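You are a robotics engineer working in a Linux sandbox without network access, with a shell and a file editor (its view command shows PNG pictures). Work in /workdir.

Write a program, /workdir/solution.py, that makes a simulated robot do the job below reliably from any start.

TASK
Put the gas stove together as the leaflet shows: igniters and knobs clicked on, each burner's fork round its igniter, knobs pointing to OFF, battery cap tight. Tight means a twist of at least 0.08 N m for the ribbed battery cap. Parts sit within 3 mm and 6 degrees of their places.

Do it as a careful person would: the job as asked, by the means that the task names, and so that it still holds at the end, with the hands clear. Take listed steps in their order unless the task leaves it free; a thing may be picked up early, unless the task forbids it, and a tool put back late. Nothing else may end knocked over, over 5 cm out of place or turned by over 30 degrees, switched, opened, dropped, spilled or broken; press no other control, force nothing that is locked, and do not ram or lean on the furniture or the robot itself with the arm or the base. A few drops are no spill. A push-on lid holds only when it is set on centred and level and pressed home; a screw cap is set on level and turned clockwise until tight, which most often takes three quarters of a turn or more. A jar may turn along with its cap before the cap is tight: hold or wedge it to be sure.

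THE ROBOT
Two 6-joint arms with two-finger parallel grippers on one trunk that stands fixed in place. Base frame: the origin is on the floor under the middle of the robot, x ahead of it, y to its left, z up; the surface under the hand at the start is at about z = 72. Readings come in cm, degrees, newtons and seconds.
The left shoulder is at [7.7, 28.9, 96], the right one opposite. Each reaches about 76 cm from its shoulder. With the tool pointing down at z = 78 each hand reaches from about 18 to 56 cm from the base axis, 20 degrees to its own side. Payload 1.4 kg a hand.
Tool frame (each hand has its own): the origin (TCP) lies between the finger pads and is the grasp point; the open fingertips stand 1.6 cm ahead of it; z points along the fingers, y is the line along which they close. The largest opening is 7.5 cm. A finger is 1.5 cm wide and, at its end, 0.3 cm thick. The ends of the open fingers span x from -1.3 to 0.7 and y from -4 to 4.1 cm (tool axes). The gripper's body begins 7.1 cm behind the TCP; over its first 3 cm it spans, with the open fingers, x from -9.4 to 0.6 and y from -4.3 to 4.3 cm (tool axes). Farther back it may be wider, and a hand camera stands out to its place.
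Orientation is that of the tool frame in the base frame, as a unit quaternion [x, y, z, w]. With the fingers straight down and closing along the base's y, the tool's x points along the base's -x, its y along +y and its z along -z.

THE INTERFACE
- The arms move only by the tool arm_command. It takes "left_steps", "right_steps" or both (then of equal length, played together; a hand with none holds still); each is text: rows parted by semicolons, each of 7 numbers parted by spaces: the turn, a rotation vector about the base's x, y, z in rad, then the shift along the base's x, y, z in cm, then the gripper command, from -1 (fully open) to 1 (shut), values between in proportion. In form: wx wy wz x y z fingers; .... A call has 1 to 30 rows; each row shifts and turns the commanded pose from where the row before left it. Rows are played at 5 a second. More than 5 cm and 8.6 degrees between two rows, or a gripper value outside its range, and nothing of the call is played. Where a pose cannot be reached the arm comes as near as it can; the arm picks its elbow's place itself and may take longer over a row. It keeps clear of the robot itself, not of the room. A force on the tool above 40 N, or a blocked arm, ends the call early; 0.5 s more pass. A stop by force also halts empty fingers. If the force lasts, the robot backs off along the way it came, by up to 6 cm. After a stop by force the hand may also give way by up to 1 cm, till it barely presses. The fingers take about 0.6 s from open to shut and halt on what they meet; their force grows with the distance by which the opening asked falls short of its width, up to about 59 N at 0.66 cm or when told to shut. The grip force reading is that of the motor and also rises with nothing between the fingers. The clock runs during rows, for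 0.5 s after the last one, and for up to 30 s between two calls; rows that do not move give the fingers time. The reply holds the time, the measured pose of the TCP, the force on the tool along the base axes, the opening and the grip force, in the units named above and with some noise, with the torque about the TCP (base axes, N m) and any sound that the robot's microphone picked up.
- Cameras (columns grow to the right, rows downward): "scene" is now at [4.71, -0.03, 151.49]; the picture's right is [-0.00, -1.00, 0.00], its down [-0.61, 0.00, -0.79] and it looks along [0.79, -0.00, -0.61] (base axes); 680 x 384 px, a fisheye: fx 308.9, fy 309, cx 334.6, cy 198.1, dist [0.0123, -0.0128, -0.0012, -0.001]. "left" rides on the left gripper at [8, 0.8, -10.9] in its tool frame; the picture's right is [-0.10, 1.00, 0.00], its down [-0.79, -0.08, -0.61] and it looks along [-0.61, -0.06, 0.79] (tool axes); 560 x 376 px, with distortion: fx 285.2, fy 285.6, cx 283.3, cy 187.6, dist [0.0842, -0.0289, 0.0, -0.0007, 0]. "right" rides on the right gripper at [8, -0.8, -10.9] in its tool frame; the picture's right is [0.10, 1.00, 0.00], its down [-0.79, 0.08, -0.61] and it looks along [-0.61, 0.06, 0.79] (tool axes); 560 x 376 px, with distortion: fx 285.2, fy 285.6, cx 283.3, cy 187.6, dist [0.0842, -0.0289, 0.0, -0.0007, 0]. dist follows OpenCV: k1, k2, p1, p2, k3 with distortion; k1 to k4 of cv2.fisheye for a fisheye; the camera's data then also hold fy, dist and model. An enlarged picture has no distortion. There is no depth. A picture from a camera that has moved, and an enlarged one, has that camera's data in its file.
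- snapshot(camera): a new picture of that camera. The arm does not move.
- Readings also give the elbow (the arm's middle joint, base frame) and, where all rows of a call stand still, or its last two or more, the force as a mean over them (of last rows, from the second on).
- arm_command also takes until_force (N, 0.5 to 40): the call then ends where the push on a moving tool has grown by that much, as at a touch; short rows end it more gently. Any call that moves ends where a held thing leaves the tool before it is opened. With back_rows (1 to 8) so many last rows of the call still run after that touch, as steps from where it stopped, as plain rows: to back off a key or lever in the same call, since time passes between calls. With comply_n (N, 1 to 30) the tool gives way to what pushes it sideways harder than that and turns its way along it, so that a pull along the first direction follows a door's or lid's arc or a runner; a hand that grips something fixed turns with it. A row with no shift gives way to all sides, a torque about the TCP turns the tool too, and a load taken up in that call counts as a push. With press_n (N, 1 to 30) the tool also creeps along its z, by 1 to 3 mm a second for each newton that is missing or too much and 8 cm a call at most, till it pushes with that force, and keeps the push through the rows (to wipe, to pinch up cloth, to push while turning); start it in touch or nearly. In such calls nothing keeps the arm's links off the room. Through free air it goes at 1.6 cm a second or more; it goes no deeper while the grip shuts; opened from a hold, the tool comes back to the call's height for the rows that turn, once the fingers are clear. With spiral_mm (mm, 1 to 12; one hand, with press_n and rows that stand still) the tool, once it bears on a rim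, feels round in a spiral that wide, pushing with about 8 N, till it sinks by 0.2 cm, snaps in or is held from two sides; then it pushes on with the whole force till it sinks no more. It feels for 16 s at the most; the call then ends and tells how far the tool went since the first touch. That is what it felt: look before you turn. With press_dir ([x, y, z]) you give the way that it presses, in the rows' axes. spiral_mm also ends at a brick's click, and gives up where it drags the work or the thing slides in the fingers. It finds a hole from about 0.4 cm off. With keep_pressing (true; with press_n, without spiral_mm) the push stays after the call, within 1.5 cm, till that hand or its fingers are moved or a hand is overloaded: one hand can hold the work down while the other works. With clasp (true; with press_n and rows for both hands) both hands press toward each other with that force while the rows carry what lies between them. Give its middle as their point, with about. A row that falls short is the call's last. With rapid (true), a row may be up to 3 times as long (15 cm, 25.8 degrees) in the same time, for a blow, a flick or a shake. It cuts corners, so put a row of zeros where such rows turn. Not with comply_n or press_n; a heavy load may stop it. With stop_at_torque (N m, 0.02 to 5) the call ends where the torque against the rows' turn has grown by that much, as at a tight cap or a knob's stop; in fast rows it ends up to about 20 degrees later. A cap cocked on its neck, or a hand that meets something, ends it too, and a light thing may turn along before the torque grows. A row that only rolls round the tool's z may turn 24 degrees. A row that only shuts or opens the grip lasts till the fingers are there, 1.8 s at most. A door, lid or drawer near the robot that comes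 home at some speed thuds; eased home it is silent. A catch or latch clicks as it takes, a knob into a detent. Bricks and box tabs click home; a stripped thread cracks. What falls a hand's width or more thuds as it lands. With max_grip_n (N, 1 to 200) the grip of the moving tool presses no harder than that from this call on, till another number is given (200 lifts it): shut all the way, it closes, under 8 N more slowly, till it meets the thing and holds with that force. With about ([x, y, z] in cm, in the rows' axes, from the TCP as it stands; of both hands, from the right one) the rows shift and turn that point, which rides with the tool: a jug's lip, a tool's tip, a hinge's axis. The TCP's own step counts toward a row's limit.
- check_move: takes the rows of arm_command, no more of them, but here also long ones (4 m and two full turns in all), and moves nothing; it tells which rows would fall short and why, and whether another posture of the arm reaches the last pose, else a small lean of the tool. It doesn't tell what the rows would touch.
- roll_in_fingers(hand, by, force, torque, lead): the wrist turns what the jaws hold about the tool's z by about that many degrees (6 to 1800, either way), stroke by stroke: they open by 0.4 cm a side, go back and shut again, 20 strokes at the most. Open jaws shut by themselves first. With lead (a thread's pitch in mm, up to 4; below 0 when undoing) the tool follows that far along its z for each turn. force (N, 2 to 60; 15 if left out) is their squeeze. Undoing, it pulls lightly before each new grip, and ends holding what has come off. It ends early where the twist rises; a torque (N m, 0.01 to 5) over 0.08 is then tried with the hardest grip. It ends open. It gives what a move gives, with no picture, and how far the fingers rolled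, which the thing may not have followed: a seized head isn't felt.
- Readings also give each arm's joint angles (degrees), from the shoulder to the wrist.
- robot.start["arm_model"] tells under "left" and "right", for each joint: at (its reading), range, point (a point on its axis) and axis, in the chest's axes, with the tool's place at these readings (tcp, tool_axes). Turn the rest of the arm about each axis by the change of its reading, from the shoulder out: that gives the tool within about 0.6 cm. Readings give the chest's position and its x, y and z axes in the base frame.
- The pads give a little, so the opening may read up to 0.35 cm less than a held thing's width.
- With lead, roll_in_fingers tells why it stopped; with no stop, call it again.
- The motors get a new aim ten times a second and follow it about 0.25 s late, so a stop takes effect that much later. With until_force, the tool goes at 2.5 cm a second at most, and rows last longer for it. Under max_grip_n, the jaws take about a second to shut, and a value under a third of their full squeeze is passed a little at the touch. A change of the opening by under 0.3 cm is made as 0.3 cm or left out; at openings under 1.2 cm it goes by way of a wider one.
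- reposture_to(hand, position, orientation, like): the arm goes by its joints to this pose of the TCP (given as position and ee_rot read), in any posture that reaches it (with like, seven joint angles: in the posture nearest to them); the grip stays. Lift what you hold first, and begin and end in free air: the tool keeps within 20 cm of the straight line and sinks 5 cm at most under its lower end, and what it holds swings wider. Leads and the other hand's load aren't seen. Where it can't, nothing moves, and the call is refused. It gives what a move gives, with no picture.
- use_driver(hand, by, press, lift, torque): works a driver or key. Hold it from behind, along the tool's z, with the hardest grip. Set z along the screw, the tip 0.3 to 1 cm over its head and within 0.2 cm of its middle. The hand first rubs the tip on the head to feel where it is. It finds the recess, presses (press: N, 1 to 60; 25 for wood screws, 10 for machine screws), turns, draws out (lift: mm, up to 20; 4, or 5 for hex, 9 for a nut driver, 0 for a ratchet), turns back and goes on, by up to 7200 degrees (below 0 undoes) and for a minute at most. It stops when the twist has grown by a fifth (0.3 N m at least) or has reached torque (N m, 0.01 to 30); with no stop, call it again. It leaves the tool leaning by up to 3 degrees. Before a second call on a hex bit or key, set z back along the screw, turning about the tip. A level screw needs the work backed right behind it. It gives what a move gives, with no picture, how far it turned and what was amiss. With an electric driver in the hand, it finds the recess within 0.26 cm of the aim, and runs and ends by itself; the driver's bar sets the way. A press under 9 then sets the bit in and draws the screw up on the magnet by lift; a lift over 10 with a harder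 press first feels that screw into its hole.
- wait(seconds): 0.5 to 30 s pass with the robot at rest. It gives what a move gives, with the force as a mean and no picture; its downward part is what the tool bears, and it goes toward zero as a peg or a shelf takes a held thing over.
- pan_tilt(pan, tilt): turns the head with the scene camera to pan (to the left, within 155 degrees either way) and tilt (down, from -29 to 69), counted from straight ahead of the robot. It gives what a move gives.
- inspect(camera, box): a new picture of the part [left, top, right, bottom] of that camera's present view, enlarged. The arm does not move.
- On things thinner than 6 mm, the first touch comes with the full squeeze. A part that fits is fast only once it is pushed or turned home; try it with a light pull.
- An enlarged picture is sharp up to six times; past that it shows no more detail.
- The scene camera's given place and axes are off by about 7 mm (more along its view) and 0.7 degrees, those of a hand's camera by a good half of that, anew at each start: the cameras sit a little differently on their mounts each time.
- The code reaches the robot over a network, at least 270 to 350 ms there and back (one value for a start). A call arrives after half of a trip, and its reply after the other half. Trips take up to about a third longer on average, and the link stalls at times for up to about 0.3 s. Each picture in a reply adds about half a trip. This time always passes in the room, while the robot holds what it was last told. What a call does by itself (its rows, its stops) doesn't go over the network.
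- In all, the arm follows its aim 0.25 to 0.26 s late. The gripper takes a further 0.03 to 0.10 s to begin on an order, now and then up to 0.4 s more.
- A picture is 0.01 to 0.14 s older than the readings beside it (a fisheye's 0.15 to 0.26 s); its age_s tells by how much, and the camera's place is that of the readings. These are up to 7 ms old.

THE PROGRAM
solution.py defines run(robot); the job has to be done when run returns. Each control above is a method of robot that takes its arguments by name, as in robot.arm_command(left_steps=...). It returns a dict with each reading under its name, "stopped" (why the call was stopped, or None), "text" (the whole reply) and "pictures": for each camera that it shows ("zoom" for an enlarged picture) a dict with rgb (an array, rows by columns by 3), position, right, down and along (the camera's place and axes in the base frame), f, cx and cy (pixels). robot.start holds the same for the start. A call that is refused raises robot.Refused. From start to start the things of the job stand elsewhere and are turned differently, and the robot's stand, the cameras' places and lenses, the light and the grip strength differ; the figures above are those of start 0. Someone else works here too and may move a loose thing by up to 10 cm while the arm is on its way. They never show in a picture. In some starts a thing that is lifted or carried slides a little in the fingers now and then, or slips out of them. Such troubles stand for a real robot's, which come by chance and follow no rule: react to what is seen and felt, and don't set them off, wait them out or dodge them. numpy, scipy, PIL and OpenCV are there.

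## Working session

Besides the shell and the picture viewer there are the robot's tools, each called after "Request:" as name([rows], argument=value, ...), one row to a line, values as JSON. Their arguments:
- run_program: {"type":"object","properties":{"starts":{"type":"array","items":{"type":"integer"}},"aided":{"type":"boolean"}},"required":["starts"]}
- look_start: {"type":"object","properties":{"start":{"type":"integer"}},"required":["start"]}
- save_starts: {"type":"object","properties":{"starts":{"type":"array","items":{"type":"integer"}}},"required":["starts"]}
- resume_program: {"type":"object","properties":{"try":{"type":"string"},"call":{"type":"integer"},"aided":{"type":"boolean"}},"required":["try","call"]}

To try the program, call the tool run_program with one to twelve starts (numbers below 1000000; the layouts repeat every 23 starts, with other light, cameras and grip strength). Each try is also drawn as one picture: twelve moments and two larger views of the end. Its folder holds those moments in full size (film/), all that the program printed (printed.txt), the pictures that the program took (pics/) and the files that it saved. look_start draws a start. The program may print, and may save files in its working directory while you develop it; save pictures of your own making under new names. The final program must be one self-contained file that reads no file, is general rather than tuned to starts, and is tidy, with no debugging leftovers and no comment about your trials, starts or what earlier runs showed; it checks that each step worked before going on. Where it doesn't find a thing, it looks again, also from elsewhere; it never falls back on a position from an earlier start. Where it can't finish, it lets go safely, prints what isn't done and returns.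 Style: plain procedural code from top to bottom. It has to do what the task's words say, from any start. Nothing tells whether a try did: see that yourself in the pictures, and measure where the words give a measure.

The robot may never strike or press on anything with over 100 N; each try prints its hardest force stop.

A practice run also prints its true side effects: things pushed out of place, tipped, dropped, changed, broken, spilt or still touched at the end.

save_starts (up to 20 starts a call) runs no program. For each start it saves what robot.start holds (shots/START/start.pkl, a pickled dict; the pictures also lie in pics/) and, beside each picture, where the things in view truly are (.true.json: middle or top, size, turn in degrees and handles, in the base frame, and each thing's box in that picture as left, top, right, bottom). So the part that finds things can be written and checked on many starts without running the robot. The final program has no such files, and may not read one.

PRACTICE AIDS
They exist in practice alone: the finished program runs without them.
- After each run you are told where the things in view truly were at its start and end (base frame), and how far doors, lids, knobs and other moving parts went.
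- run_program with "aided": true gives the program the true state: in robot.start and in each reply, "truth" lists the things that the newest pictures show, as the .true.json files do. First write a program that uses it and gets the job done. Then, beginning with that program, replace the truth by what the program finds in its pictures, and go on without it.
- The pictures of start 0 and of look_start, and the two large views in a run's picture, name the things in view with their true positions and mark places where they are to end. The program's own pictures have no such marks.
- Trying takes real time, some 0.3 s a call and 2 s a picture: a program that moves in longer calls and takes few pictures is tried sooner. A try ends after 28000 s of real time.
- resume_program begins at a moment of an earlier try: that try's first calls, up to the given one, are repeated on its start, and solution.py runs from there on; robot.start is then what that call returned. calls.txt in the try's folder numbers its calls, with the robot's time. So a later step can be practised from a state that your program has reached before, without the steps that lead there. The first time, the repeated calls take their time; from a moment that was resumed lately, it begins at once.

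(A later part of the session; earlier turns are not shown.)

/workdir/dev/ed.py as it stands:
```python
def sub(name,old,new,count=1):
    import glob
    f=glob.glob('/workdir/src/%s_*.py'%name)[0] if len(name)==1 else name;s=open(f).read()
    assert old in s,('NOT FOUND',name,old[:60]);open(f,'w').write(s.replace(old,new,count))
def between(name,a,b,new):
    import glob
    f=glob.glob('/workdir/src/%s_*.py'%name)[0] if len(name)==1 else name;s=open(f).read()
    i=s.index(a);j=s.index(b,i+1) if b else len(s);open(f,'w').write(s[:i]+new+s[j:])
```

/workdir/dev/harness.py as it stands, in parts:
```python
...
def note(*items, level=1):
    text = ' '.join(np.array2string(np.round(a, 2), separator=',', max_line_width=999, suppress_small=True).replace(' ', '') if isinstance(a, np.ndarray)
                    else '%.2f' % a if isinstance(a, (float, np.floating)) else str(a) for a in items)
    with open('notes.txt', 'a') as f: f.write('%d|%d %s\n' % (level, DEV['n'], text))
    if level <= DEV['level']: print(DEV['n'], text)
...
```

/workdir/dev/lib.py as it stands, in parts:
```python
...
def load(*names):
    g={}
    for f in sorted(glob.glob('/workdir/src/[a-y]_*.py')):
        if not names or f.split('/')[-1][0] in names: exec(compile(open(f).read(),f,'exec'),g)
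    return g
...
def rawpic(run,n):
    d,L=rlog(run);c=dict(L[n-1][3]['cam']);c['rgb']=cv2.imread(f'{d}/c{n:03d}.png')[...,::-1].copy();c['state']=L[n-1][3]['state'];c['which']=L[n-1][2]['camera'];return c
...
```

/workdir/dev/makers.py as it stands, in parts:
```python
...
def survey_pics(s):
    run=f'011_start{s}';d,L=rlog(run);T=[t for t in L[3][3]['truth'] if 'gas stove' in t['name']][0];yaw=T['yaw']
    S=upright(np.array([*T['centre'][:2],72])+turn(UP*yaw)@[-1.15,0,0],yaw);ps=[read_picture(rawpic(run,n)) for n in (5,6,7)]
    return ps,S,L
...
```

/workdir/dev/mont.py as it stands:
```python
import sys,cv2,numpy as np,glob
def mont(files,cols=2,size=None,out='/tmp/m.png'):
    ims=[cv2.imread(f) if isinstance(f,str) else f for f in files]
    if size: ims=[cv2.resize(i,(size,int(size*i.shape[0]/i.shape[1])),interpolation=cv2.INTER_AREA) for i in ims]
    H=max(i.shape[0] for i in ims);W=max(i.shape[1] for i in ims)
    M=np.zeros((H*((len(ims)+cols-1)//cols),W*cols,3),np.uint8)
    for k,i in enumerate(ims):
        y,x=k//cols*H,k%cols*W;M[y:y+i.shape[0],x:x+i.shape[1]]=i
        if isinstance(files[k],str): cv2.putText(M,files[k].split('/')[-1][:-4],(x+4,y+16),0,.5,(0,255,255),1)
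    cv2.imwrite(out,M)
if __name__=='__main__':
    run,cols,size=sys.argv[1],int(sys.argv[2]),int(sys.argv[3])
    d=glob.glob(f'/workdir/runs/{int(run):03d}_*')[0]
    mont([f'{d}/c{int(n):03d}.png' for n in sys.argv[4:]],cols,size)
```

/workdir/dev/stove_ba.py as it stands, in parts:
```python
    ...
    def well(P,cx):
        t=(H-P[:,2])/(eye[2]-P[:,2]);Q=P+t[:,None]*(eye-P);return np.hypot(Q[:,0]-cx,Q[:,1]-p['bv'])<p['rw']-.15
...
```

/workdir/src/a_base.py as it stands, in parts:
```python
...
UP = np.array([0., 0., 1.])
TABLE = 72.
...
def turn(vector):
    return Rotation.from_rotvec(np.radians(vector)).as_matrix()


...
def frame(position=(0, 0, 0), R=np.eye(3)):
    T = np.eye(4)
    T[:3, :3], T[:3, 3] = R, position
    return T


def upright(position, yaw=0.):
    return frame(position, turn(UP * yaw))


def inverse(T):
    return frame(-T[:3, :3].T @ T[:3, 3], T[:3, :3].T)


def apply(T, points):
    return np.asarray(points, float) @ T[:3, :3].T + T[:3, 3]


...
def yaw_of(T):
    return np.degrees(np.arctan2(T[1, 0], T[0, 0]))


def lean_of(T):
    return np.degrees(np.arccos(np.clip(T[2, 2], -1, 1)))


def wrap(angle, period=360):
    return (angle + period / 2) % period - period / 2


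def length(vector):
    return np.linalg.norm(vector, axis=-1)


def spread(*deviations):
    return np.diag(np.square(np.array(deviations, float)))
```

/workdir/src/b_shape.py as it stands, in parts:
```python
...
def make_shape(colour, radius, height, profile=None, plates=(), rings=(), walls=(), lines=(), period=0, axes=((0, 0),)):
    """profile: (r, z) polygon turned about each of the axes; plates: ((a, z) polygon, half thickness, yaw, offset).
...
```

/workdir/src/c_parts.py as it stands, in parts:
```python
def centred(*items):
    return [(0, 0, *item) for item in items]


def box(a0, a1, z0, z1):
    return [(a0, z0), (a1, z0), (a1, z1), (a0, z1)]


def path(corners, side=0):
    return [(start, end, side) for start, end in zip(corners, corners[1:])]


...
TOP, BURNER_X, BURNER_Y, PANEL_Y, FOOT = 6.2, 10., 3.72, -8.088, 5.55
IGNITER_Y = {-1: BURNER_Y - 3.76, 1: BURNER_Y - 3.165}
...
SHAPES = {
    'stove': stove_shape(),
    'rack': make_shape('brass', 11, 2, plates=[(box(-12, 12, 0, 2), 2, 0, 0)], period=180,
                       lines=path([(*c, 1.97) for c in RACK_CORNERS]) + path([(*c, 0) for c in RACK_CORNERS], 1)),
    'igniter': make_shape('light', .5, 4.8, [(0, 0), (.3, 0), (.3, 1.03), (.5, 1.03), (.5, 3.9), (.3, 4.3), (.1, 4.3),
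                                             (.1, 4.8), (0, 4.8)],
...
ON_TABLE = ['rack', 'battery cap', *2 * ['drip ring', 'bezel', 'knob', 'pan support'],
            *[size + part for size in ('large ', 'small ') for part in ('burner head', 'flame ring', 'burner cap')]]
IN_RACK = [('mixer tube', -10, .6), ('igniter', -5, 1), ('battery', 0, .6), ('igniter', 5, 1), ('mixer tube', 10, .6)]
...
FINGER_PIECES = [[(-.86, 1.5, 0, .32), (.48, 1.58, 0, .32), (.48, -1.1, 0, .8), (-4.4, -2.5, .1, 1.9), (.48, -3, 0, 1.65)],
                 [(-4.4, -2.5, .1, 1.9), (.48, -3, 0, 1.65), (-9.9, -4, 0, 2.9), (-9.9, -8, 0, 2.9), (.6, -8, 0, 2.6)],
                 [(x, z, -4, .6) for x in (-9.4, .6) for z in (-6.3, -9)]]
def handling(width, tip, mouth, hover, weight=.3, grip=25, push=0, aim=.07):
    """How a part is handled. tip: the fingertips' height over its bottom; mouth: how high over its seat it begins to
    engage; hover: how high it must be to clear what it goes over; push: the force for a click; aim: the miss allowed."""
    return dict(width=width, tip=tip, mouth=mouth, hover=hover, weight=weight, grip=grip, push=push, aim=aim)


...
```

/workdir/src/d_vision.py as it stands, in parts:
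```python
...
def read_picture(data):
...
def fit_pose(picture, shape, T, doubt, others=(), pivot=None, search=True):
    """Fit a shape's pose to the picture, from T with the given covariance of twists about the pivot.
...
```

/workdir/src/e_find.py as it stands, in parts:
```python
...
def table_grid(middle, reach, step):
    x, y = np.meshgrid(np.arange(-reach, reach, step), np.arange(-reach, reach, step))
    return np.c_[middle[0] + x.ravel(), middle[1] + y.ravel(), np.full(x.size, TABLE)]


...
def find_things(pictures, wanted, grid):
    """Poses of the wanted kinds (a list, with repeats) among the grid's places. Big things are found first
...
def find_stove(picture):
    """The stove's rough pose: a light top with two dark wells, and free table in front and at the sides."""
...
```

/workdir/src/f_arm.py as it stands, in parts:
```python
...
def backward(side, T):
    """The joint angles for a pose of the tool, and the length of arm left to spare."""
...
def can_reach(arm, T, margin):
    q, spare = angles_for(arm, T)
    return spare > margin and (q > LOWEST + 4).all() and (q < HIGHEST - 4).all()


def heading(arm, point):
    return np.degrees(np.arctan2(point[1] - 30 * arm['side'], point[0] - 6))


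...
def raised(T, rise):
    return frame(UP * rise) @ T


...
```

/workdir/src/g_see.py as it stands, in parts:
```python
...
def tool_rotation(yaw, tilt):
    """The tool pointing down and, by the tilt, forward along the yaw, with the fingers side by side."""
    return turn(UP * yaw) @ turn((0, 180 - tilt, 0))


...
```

View /tmp/m1.png

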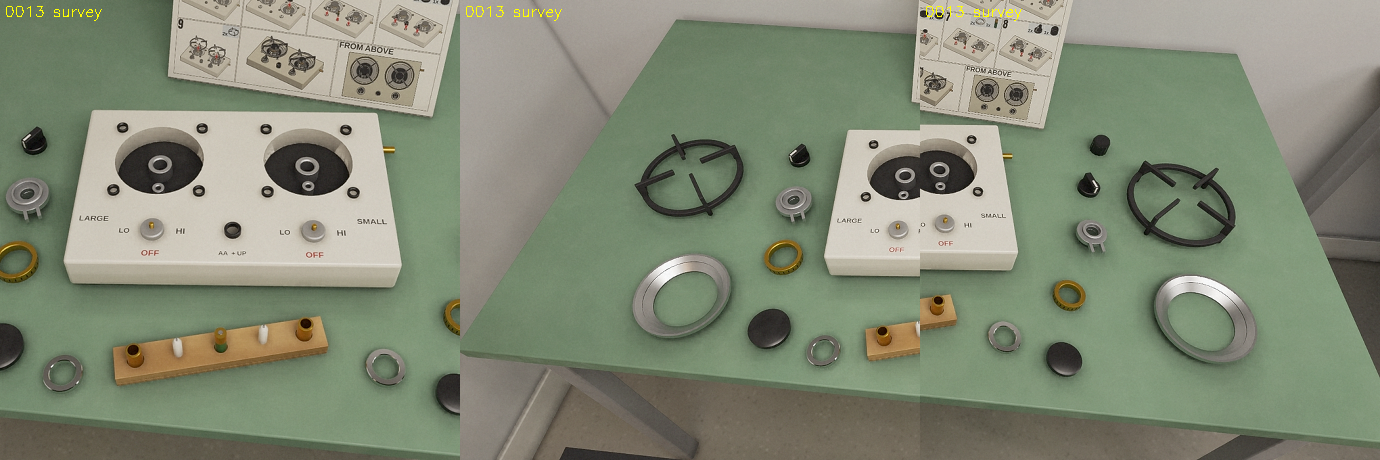

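View /tmp/m.png

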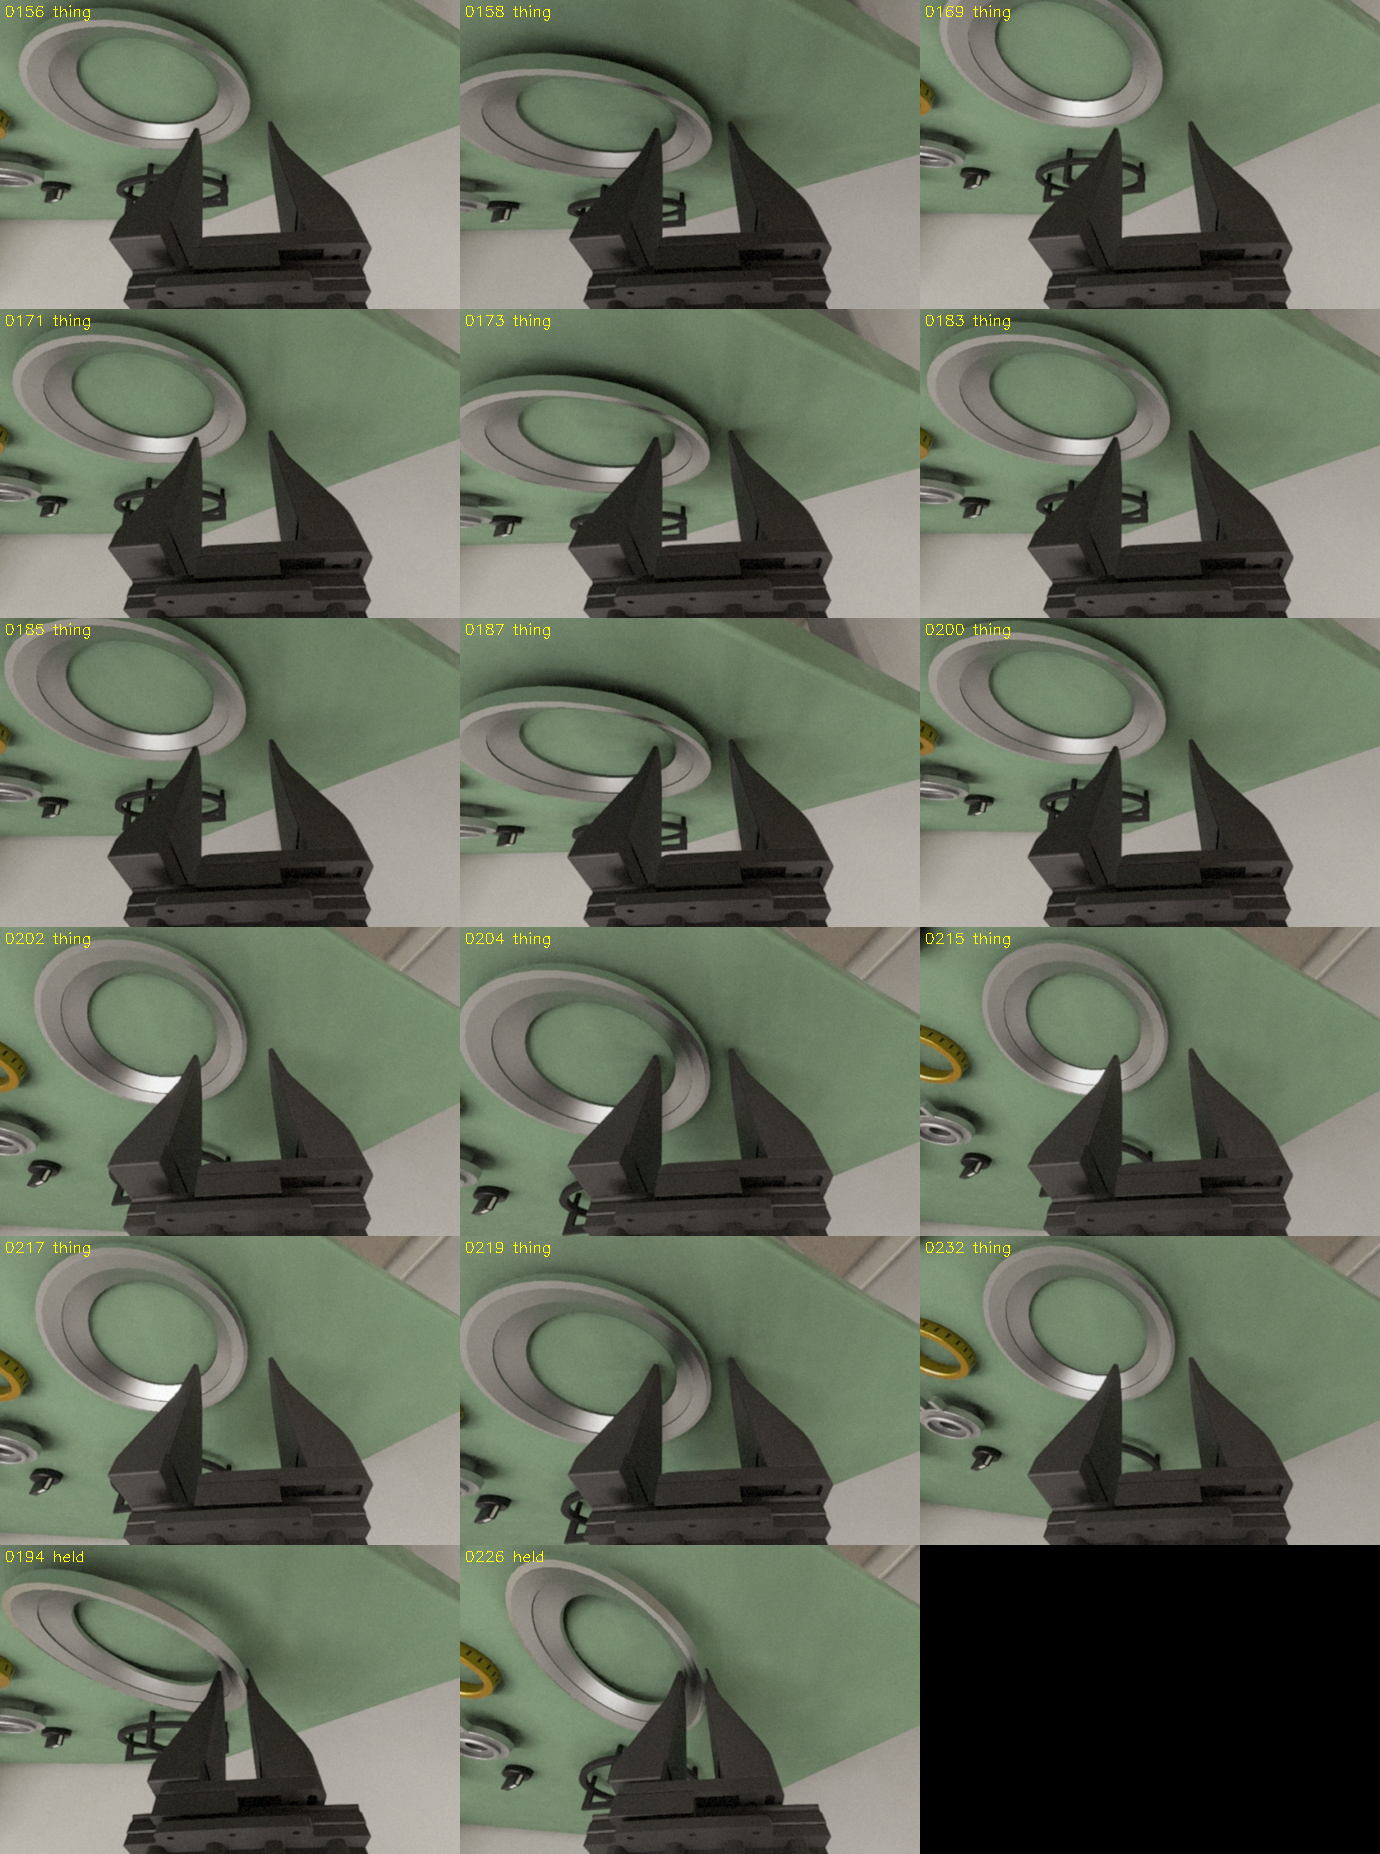

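```bash
cd /workdir; ls shots shots/0 shots/0/pics; python - <<'E'
import json,glob,numpy as np
j=json.load(open('shots/0/pics/000_scene.true.json'));print(json.dumps(j)[:900])
E
cat runs/017_start0/printed.txt | tail -60 | cut -c1-220
```

```text
shots:
0
1
10
11
12
13
14
15
16
17
18
19
2
3
4
5
6
7
8
9

shots/0:
pics
start.pkl

shots/0/pics:
000_left.json
000_left.png
000_left.true.json
000_right.json
000_right.png
000_right.true.json
000_scene.json
000_scene.png
000_scene.true.json
{"time_s": 0.0, "things": [{"name": "cream gas stove", "centre": [61.2, 4.7, 75.9], "size": [43.3, 26.0, 7.9], "yaw": -85.0, "tilt": 0, "foot_top_z": [72.0, 79.9], "box": [241, 239, 392, 323]}, {"name": "brass mixer tube", "centre": [36.6, 14.8, 74.6], "size": [1.8, 1.8, 4.0], "yaw": -75.0, "tilt": 0, "foot_top_z": [72.6, 76.6], "box": [271, 350, 280, 361]}, {"name": "drip ring", "centre": [41.0, 45.6, 72.9], "size": [13.6, 13.6, 1.8], "yaw": -88.0, "tilt": 0, "foot_top_z": [72.0, 73.8], "box": [152, 309, 203, 359]}, {"name": "large burner head", "centre": [58.4, 33.6, 73.4], "size": [5.8, 7.2, 2.8], "yaw": -64.0, "tilt": 0, "foot_top_z": [72.0, 74.8], "box": [216, 281, 234, 300]}, {"name": "large flame ring", "centre": [49.2, 33.0, 72.6], "size": [5.7, 5.7, 1.3], "yaw": -89.0, "tilt": 0, "foot_top_z": [72.0, 73.3], "box": [211, 306, 232, 326]}, {"name": "large burner cap", "centre": [37
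39 ==  0 igniter -1 t 248
56 ==  before push t 329
64 ==  1 igniter 1 t 359
96 ==  before push t 493
102 ==  2 mixer tube -1 t 514
128 ==  3 mixer tube 1 t 629
153 ==  4 drip ring -1 t 737
Traceback (most recent call last):
  File "solution.py", line 1188, in run
    fit_part(job, kind, side)
    ~~~~~~~~^^^^^^^^^^^^^^^^^
  File "solution.py", line 1164, in fit_part
    take(job, arm, thing, G)
    ~~~~^^^^^^^^^^^^^^^^^^^^
  File "solution.py", line 1069, in take
    glide(arm, straight(arm, raised(tool_pose(arm), 3)), 1.5)
    ~~~~~^^^^^^^^^^^^^^^^^^^^^^^^^^^^^^^^^^^^^^^^^^^^^^^^^^^^
  File "solution.py", line 719, in glide
    play(arm, [q + leads[k] + load_offset(arm, q) + push * (k + 1) / len(leads) for k, q in enumerate(path[1:])])
    ~~~~^^^^^^^^^^^^^^^^^^^^^^^^^^^^^^^^^^^^^^^^^^^^^^^^^^^^^^^^^^^^^^^^^^^^^^^^^^^^^^^^^^^^^^^^^^^^^^^^^^^^^^^^^
  File "solution.py", line 697, in play
    raise Setback(reply['stopped'])
<run_path>.Setback: stopped in row 4 (left hand): the held thing left the tool; the commanded pose is now the measured one
```

```bash
cd /workdir; python - <<'E'
import json,glob,numpy as np,collections
S=collections.defaultdict(dict);sizes=collections.defaultdict(set)
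for s in range(20):
    for f in glob.glob(f'shots/{s}/pics/*.true.json'):
        for t in json.load(open(f))['things']:
            S[s][(t['name'],tuple(t['centre']))]=t; sizes[t['name']].add(tuple(t['size']))
for s in range(20):
    out=[]
    for (n,c),t in sorted(S[s].items()):
        if 'stove' in n and 'gas' in n: out.insert(0,f"stove {c[:2]} {t['yaw']}")
        if 'battery cap' in n or n.endswith('knob') or 'support' in n:
            d=[np.hypot(c[0]-6,c[1]-30*k) for k in (1,-1)];out.append(f"{n.split()[-1]} {min(d):.1f}")
    print(s,' | '.join(out))
for n,v in sizes.items(): print(n,v if len(v)<3 else len(v))
E
for d in runs/011_*; do echo $d $(grep -h "sighting battery cap.*True" $d/notes.txt | head -1); done
```

```text
0 stove (61.2, 4.7) -85.0 | support 60.9 | support 60.4
1 stove (62.5, 2.9) -91.0 | support 56.9 | support 62.0
2 stove (56.4, 20.7) -85.0 | support 49.2 | support 67.8
3 stove (57.3, 2.6) -92.0 | support 56.7 | support 59.9
4 stove (62.4, 6.0) -92.0 | support 56.4 | support 59.7
5 stove (61.5, 2.7) -90.0 | support 56.2 | support 62.6
6 stove (61.1, 4.7) -95.0 | support 56.1 | support 59.6
7 stove (58.7, 2.0) -92.0 | support 56.4 | support 65.7
8 stove (58.6, 6.0) -85.0 | support 56.0 | support 59.3
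9 stove (61.2, 6.1) -83.0 | support 55.7 | support 60.9
10 stove (41.3, 38.2) -94.0 | support 48.0 | support 69.4
11 stove (59.9, 4.4) -82.0 | support 55.0 | support 59.2
12 stove (62.9, 6.0) -97.0 | support 55.0 | support 63.4
13 stove (62.5, 6.3) -91.0 | support 56.0 | support 60.7
14 stove (60.1, 5.0) -99.0 | support 55.0 | support 60.9
15 stove (58.7, 5.1) -90.0 | support 56.2 | support 66.1
16 stove (60.9, 5.6) -100.0 | support 55.9 | support 66.1
17 stove (58.2, 7.0) -86.0 | support 56.6 | support 59.6
18 stove (57.2, 3.3) -91.0 | support 55.3 | support 62.2
19 stove (62.8, 6.0) -87.0 | support 56.2 | support 60.5
cream gas stove {(43.3, 26.0, 7.9)}
brass mixer tube {(1.8, 1.8, 4.0)}
drip ring {(13.6, 13.6, 1.8)}
large burner head {(5.8, 7.2, 2.8)}
large flame ring {(5.7, 5.7, 1.3)}
large burner cap {(5.9, 5.9, 1.5)}
black pan support {(16.6, 16.6, 4.9)}
chrome knob bezel {(4.6, 4.6, 0.8)}
small burner head {(4.6, 6.0, 2.8)}
small flame ring {(4.5, 4.5, 1.3)}
small burner cap {(4.7, 4.7, 1.5)}
green igniter battery {(1.4, 1.4, 5.0)}
white igniter {(1.0, 1.0, 4.8)}
runs/011_start0
runs/011_start1
runs/011_start10
runs/011_start2
runs/011_start3
runs/011_start4
runs/011_start5
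runs/011_start6
runs/011_start7
runs/011_start8grep: runs/011_start0/notes.txt: No such file or directory
grep: runs/011_start1/notes.txt: No such file or directory
grep: runs/011_start10/notes.txt: No such file or directory
grep: runs/011_start2/notes.txt: No such file or directory
grep: runs/011_start3/notes.txt: No such file or directory
grep: runs/011_start4/notes.txt: No such file or directory
grep: runs/011_start5/notes.txt: No such file or directory
grep: runs/011_start6/notes.txt: No such file or directory
grep: runs/011_start7/notes.txt: No such file or directory
grep: runs/011_start8/notes.txt: No such file or directory
```

```bash
cd /workdir; cat dev/t5.py; ls runs/011_start1 | head -30; cat runs/011_start1/printed.txt | head -20 | cut -c1-600
```

```text
from lib import *
import makers
g=load('a','b','c','d','e');globals().update({k:v for k,v in g.items() if not k.startswith('__')})
N=[]
g['note']=lambda *a,level=0:N.append(a)
ALL=['rack','battery cap']+2*['drip ring','bezel','knob','pan support']+[s+k for s in('large ','small ') for k in('burner head','flame ring','burner cap')]
for s in map(int,sys.argv[1:]):
    ps,S,L=makers.survey_pics(s);t=time.time();w=read_picture(rawpic(f'011_start{s}',4));m,T=find_stove(w);T2,q,_=fit_pose(ps[1],SHAPES['stove'],T,spread(.8,.8,3,1.2,1.2,1))
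    S=upright([*T2[:2,3],72],yaw_of(T2));E=S@inverse(T2)
    for p in ps:p['pose']=E@p['pose']
    N.clear();th=find_things(ps,ALL,table_grid(S[:3,3],70,.45));t=time.time()-t
    print(s,'stove',round(m,2),round(q,2),(T[:3,3]-T2[:3,3]).round(1),'n',len(th),'t',round(t,1),'other',sorted([(round(float(a[2]),2),a[1],a[3][:2].round().tolist()) for a in N if all(length(a[3]-x['pose'][:3,3])>2.5 or x['kind']!=a[1] for x in th)])[-2:],'lowest',sorted((round(float(a[2]),2),a[1]) for a in N if a[5] and a[2]>1.1)[:3])
    print('    ',[(x['kind'],x['pose'][:2,3].round(1).tolist(),round(float(min(length(x['pose'][:2,3]-(6,y)) for y in(30,-30))),1),round(wrap(yaw_of(x['pose'])-yaw_of(S)))) for x in th if x['kind'] in('knob','battery cap')])
c004.png
c005.png
c006.png
c007.png
calls.txt
film
film.png
log.pkl
pics
printed.txt
solution.py
```

```bash
cd /workdir/dev; time python t5.py 0 1 2 3 4 5 6 7 8 10 2>&1 | cut -c1-330
```

```text
0 stove 1.0 0.99 [ 1.6  0.4 -0.7] n 16 t 26.2 other [(1.25, 'small burner head', [39.0, -14.0]), (1.27, 'large burner cap', [37.0, -22.0])] lowest [(1.32, 'rack'), (1.47, 'large burner head'), (1.51, 'small burner head')]
     [('battery cap', [77.9, -32.0], 71.9, 87), ('knob', [70.2, 36.6], 64.6, -35), ('knob', [68.5, -29.1], 62.5, 17)]
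1 stove 1.0 1.0 [-0.1  0.2  0.8] n 16 t 26.3 other [(1.25, 'battery cap', [75.0, -22.0]), (1.27, 'small burner head', [38.0, -17.0])] lowest [(1.4, 'rack'), (1.58, 'large burner head'), (1.62, 'drip ring')]
     [('battery cap', [65.4, -24.6], 59.6, 91), ('knob', [65.0, 33.2], 59.1, -69), ('knob', [75.3, -22.7], 69.7, 39)]
2 stove 1.0 1.0 [0.9 0.2 0.3] n 16 t 22.0 other [(1.19, 'small burner head', [32.0, 41.0]), (1.21, 'small burner cap', [78.0, -18.0])] lowest [(1.25, 'pan support'), (1.41, 'rack'), (1.5, 'small burner head')]
     [('battery cap', [77.3, -18.2], 72.3, 86), ('knob', [65.8, 47.3], 62.2, -66), ('knob', [63.4, -13.3], 59.8, 55)]
3 stove 1.0 1.0 [ 0.2  0.4 -0.2] n 16 t 25.5 other [(1.25, 'small burner head', [34.0, -15.0]), (1.35, 'small burner cap', [69.0, -23.0])] lowest [(1.46, 'rack'), (1.62, 'drip ring'), (1.62, 'drip ring')]
     [('battery cap', [77.4, -34.9], 71.5, 90), ('knob', [72.0, 37.2], 66.4, -28), ('knob', [68.9, -23.8], 63.2, 56)]
4 stove 1.0 0.99 [-0.5  0.7  0.4] n 16 t 26.5 other [(1.33, 'small burner head', [42.0, 23.0]), (1.37, 'small burner head', [42.0, 23.0])] lowest [(1.47, 'rack'), (1.57, 'drip ring'), (1.57, 'small burner head')]
     [('battery cap', [76.6, -26.0], 70.8, 94), ('knob', [71.1, 37.8], 65.5, -15), ('knob', [66.9, -24.3], 61.2, 66)]
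5 stove 1.0 0.99 [ 1.   0.5 -0. ] n 16 t 25.7 other [(1.24, 'large burner cap', [36.0, -24.0]), (1.31, 'small burner head', [34.0, -8.0])] lowest [(1.14, 'pan support'), (1.29, 'rack'), (1.49, 'large burner head')]
     [('knob', [70.1, -23.8], 64.4, 68), ('battery cap', [76.1, -36.0], 70.3, 90), ('knob', [74.9, 28.5], 68.9, -43)]
6 stove 0.97 0.99 [ 1.1  0.7 -0.8] n 16 t 23.7 other [(1.24, 'small burner cap', [69.0, 32.0]), (1.3, 'small burner cap', [69.0, -25.0])] lowest [(1.38, 'rack'), (1.4, 'small burner head'), (1.6, 'drip ring')]
     [('battery cap', [77.3, -29.0], 71.3, 93), ('knob', [69.0, -25.0], 63.2, 52), ('knob', [68.4, 32.7], 62.4, -27)]
7 stove 1.0 1.0 [ 0.6  0.6 -0.1] n 15 t 25.1 other [(1.22, 'small burner head', [35.0, 26.0]), (1.3, 'small burner cap', [75.0, -28.0])] lowest [(1.25, 'pan support'), (1.47, 'rack'), (1.51, 'drip ring')]
     [('battery cap', [74.4, -27.9], 68.5, 94), ('knob', [68.8, 29.5], 62.8, -27)]
8 stove 1.0 1.0 [ 2.3  0.3 -1.4] n 16 t 24.2 other [(1.24, 'small burner cap', [78.0, -32.0]), (1.28, 'small burner head', [36.0, 25.0])] lowest [(1.39, 'small burner head'), (1.47, 'large burner head'), (1.49, 'rack')]
     [('battery cap', [77.3, -32.5], 71.4, 86), ('knob', [66.0, -20.7], 60.7, 59), ('knob', [71.2, 36.6], 65.6, -30)]
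10 stove 0.92 0.99 [ 1.2  0.7 -1.6] n 9 t 23.5 other [(1.33, 'small burner head', [21.0, 58.0]), (1.41, 'small burner head', [21.0, 58.0])] lowest [(1.24, 'pan support'), (1.44, 'large burner head'), (1.51, 'small burner cap')]
     [('battery cap', [62.6, 2.9], 62.8, 93), ('knob', [57.3, 64.9], 62.1, -8)]
real	4m9.864s
user	4m12.392s
sys	0m2.747s
```

```bash
cd /workdir/dev; cat > /tmp/e.py <<'E'
import sys; sys.path.insert(0,'/workdir/dev')
from ed import *
between('c',"    'drip ring': make_shape","    'large burner head': head_shape",'''    'drip ring': make_shape('light', 6.8, 1.8, [(4.58, 0), (5.9, 0), (5.9, 1.1), (6.8, 1.1), (6.8, 1.8), (6.48, 1.8), (4.58, .3)],
                            rings=centred((4.58, 0, -1), (4.58, .29, 0), (5.68, 1.15, -1), (6.79, 1.8, 0), (6.79, 1.09, 1))),
''')
between('c',"def handling(",None,'''def handling(width, tip, mouth=0., hover=1., weight=.3, grip=25, push=0, aim=.07, stop=0., steep=60, play=2.2):
    """How a part is handled. tip: the fingertips' height over its bottom; mouth: how high over its seat it begins to
    engage; hover: how high it must be to clear what it goes over; push: the force for a click; aim: the miss allowed;
    stop: how high over its seat it is let go; steep: the tool's greatest tilt; play: how much wider the fingers open."""
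    return dict(width=width, tip=tip, mouth=mouth, hover=hover, weight=weight, grip=grip, push=push, aim=aim, stop=stop,
                steep=steep, play=play)


HANDLING = {
    'igniter': handling(1., 1.9, .97, 3., .05, 45, 16, .05),
    'mixer tube': handling(1.8, 2.3, 1.95, 3.6, .15),
    'drip ring': handling(.75, .5, 1.1, 4.8, .6, 45, aim=.1, stop=.6, steep=0, play=1.1),
    'large burner head': handling(5.79, 0, 2.05, 3.6, .8), 'small burner head': handling(4.59, 0, 2.05, 3.6, .5),
    'large flame ring': handling(5.67, 0, .5, 2.4, .7), 'small flame ring': handling(4.47, 0, .5, 2.4, .5),
    'large burner cap': handling(5.85, 0, .5, 2., .7, aim=.1), 'small burner cap': handling(4.65, 0, .5, 2., .5, aim=.1),
    'bezel': handling(4.56, 0, .75, 2.7, .1),
    'battery': handling(1.4, 3.4, 3.8, 5.3, .25, stop=.7),
    'knob': handling(.9, 1.05, .9, 2.5, .15, 45, 16, steep=30),
    'battery cap': handling(2.9, 1., .74, 2.8, .1, 15, steep=30),
    'pan support': handling(.57, 3.8, .45, 3., 2.5, 55, aim=.1),
}
# How parts are gripped that are only brought nearer.
FETCHING = {'knob': handling(3.57, 0, weight=.15), 'battery cap': handling(2.9, 1.6, weight=.1, grip=15)}


def seat_of(kind, side):
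    """Where a part belongs in the stove's frame, on its left (side -1) or right (side 1)."""
    x = side * BURNER_X
    places = {'igniter': (x, IGNITER_Y[side], 3.8), 'tube': (x, BURNER_Y, 3.2), 'drip ring': (x, BURNER_Y, 5.1),
              'head': (x, BURNER_Y, 5.16), 'flame ring': (x, BURNER_Y, 7.46), 'burner cap': (x, BURNER_Y, 8.26),
              'bezel': (x, PANEL_Y, TOP), 'knob': (x, PANEL_Y, 7.), 'battery': (0, PANEL_Y, 3.1),
              'battery cap': (0, PANEL_Y, TOP), 'support': (x, BURNER_Y, TOP)}
    return next(frame(place) for name, place in places.items() if kind.endswith(name))
''')
open('/workdir/src/h_plan.py','w').write('''# ---------------------------------------------------------------- choosing grasps

PAD, NIB = np.array([-.1, 0, 1.05]), np.array([.6, 0, 1.6])
TILTS = [*range(0, 51, 5), 53, 56, 58, 60]


def grasp(kind, part, yaw, tilt, side=1):
    """The tool's pose in a part's frame. A drip ring is pinched across its sloping flange, from one side."""
    R = tool_rotation(yaw, tilt)
    if kind == 'drip ring':
        R = turn(UP * yaw) @ turn((-52 * side, 0, 0)) @ tool_rotation(0, 0)
        return frame(turn(UP * yaw) @ (0, 6.57 * side, 1.4) - R @ PAD, R)
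    back = 3.4 if kind == 'pan support' else .09 * max(tilt - 50, 0)
    return frame((*(turn(UP * yaw) @ (-back, 0, 0) - R @ PAD)[:2], part['tip'] - (R @ NIB)[2]), R)


def grasp_yaws(kind, part, radial):
    """The directions, in a part's frame, from which it can be taken by an arm that comes from the radial one."""
    if kind == 'drip ring':
        return np.arange(0, 360, 10)
    fixed = {'knob': (90, 270), 'pan support': (45, 135, 225, 315)} if part['tip'] else {}
    return [yaw for yaw in fixed.get(kind, radial + np.arange(-60, 61, 10))
            if abs(wrap(yaw - radial)) < 110 and not (kind.endswith('head') and abs(wrap(yaw, 180)) < 40)]


def obstacles(job, skip=None):
    """What the gripper must keep clear of, as boxes with round corners: pose, half sizes, radius, height."""
    stove = job['stove']
    found = [(stove, (20, 12.6), .4, TOP), (stove @ frame((22, 6.5, 0)), (1.2, 0), .5, 3.5)]
    found += [(stove @ frame((x, PANEL_Y, 0)), (0, 0), 1., TOP + 1.9) for x in (-BURNER_X, 0, BURNER_X)]
    placed = [(kind, stove @ seat) for kind, seat in job['seated']]
    for kind, T in placed + [(thing['kind'], thing['pose']) for thing in job['things'] if thing is not skip]:
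        size = ((12, 2), 0) if kind == 'rack' else ((0, 0), SHAPES[kind]['radius'])
        found.append((T, *size, SHAPES[kind]['height']))
    return found


def clearance(boxes, points):
    """For each point, its distance from the nearest box."""
    gaps = []
    for T, half, radius, height in boxes:
        local = apply(inverse(T), points)
        beside = length(np.maximum(np.abs(local[:, :2]) - half, 0)) - radius
        gaps.append(np.hypot(np.maximum(beside, 0), np.maximum(local[:, 2] - height, 0)))
    return np.min(gaps, 0)


def finger_points(opening, tips):
    """Points all over the outer faces of the fingers."""
    corners = np.array([(x, opening / 2 + outer, z) for x, z, _, outer in FINGER_PIECES[0][0 if tips else 2:] + FINGER_PIECES[1]])
    points = np.vstack([np.linspace(a, b, 6) for k, a in enumerate(corners) for b in corners[k + 1:k + 5]])
    return np.vstack([points, points * (1, -1, 1)])


def posture_cost(arm, T, fingers, boxes, margin):
    """How awkward a pose of the tool is: the wrist's swing, and nearness to things."""
    if not can_reach(arm, T, margin):
        return np.inf
    camera = apply(T, [arm['mount'][:3, 3], arm['mount'][:3, 3] + (-1, 0, -2.5)])
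    gap = min(clearance(boxes, camera).min() - 1.9, camera[:, 2].min() - TABLE - 1.3, clearance(boxes, apply(T, fingers)).min())
    q = backward(arm['side'], T)[0]
    return abs(q[4] - 90) / 2 + abs(q[5]) / 12 + 25 * max(1 - gap, 0) ** 2 + 200 * (gap < .15)


def end_yaws(kind, free, yaw, radial):
    """The turns about its axis that a part may have at its goal. The fingers must miss the sockets round a well."""
    if kind == 'drip ring':
        return [quarter + aside - yaw for quarter in range(0, 360, 90) for aside in (-20, -10, 0, 10, 20)]
    return radial - yaw + np.arange(-60, 61, 10) if free else np.arange(0, 360, SHAPES[kind]['period'])


def plan_move(job, thing, part, goals, wish=None):
    """The cheapest way to take a thing to one of the goals: its cost, the arm, the grasp and the thing's pose at the
    end. With a wish, the goals are only places on the way, where the thing is to come as near to that pose as it can."""
    kind, best = thing['kind'], (np.inf, None, None, None)
    boxes, free = obstacles(job, thing), wish is not None or not SHAPES[kind]['period']
    opened, shut = finger_points(min(part['width'] + part['play'], 7.5), True), finger_points(part['width'] + 1, wish is not None)
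    ways = [(0, 1), (0, -1)] if kind == 'drip ring' else [(tilt, 1) for tilt in TILTS if tilt <= part['steep']]
    for tilt, side in ways:
        for arm in job['arms'].values() if tilt < best[0] else ():
            yaws = grasp_yaws(kind, part, heading(arm, thing['pose'][:3, 3]) - yaw_of(thing['pose']))
            picks = [(tilt + posture_cost(arm, thing['pose'] @ grasp(kind, part, yaw, tilt, side), opened, boxes, 1.4), yaw)
                     for yaw in yaws]
            for cost, yaw in sorted(picks)[:1 if free else None]:
                G = grasp(kind, part, yaw, tilt, side)
                for goal in goals if cost < best[0] else ():
                    for extra in end_yaws(kind, free, yaw, heading(arm, goal[:3, 3]) - yaw_of(goal)):
                        end = goal @ upright((0, 0, 0), extra)
                        total = cost + posture_cost(arm, raised(end @ G, part['stop']), shut, boxes, 2)
                        if wish is not None:
                            askew = SHAPES[kind]['period'] and abs(wrap(yaw_of(end) - yaw_of(wish), SHAPES[kind]['period']))
                            total += length(end[:3, 3] - wish[:3, 3]) + askew / 2
                        best = min(best, (total, arm, G, end), key=lambda plan: plan[0])
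    note('plan', kind, best[0], best[1] and best[1]['name'], best[1] and 180 - lean_of(best[2]))  # dev
    return best
''')
E
python /tmp/e.py
cat > mklay.py <<'E'
from lib import *
import makers
g=load('a','b','c','d','e');globals().update({k:v for k,v in g.items() if not k.startswith('__')})
g['note']=lambda *a,level=0:0
out={}
for s in (0,1,2,3,4,5,6,7,8,10):
    ps,S,L=makers.survey_pics(s);w=read_picture(rawpic(f'011_start{s}',4));m,T=find_stove(w);T2,q,_=fit_pose(ps[1],SHAPES['stove'],T,spread(.8,.8,3,1.2,1.2,1))
    S=upright([*T2[:2,3],72],yaw_of(T2));E=S@inverse(T2)
    for p in ps:p['pose']=E@p['pose']
    th=find_things(ps,ON_TABLE,table_grid(S[:3,3],70,.45))
    for rack in [t['pose'] for t in th if t['kind']=='rack']: th+=[dict(kind=k,pose=rack@frame((x,0,z))) for k,x,z in IN_RACK]
    out[s]=(S,th);pickle.dump(out,open('layouts.pkl','wb'))
E
nohup python mklay.py > /tmp/mklay.log 2>&1 &
python - <<'E'
from lib import *
g=load()
G=g['grasp']('drip ring',None,0,0,1);print(G.round(2));print(g['apply'](G,[(0,.92,1.6),(0,1.22,1.6),(0,-.92,1.6),(0,-1.22,1.6),(8,0,-10.9)]).round(2))
G=g['grasp']('drip ring',None,0,0,-1);print(G.round(2))
E
```

```text
[[-1.    0.    0.   -0.1 ]
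 [-0.    0.62 -0.79  7.4 ]
 [-0.   -0.79 -0.62  2.05]
 [ 0.    0.    0.    1.  ]]
[[-0.1   6.7   0.34]
 [-0.1   6.89  0.1 ]
 [-0.1   5.57  1.79]
 [-0.1   5.39  2.02]
 [-8.1  15.99  8.76]]
[[-1.    0.    0.   -0.1 ]
 [ 0.    0.62  0.79 -7.4 ]
 [-0.    0.79 -0.62  2.05]
 [ 0.    0.    0.    1.  ]]
```

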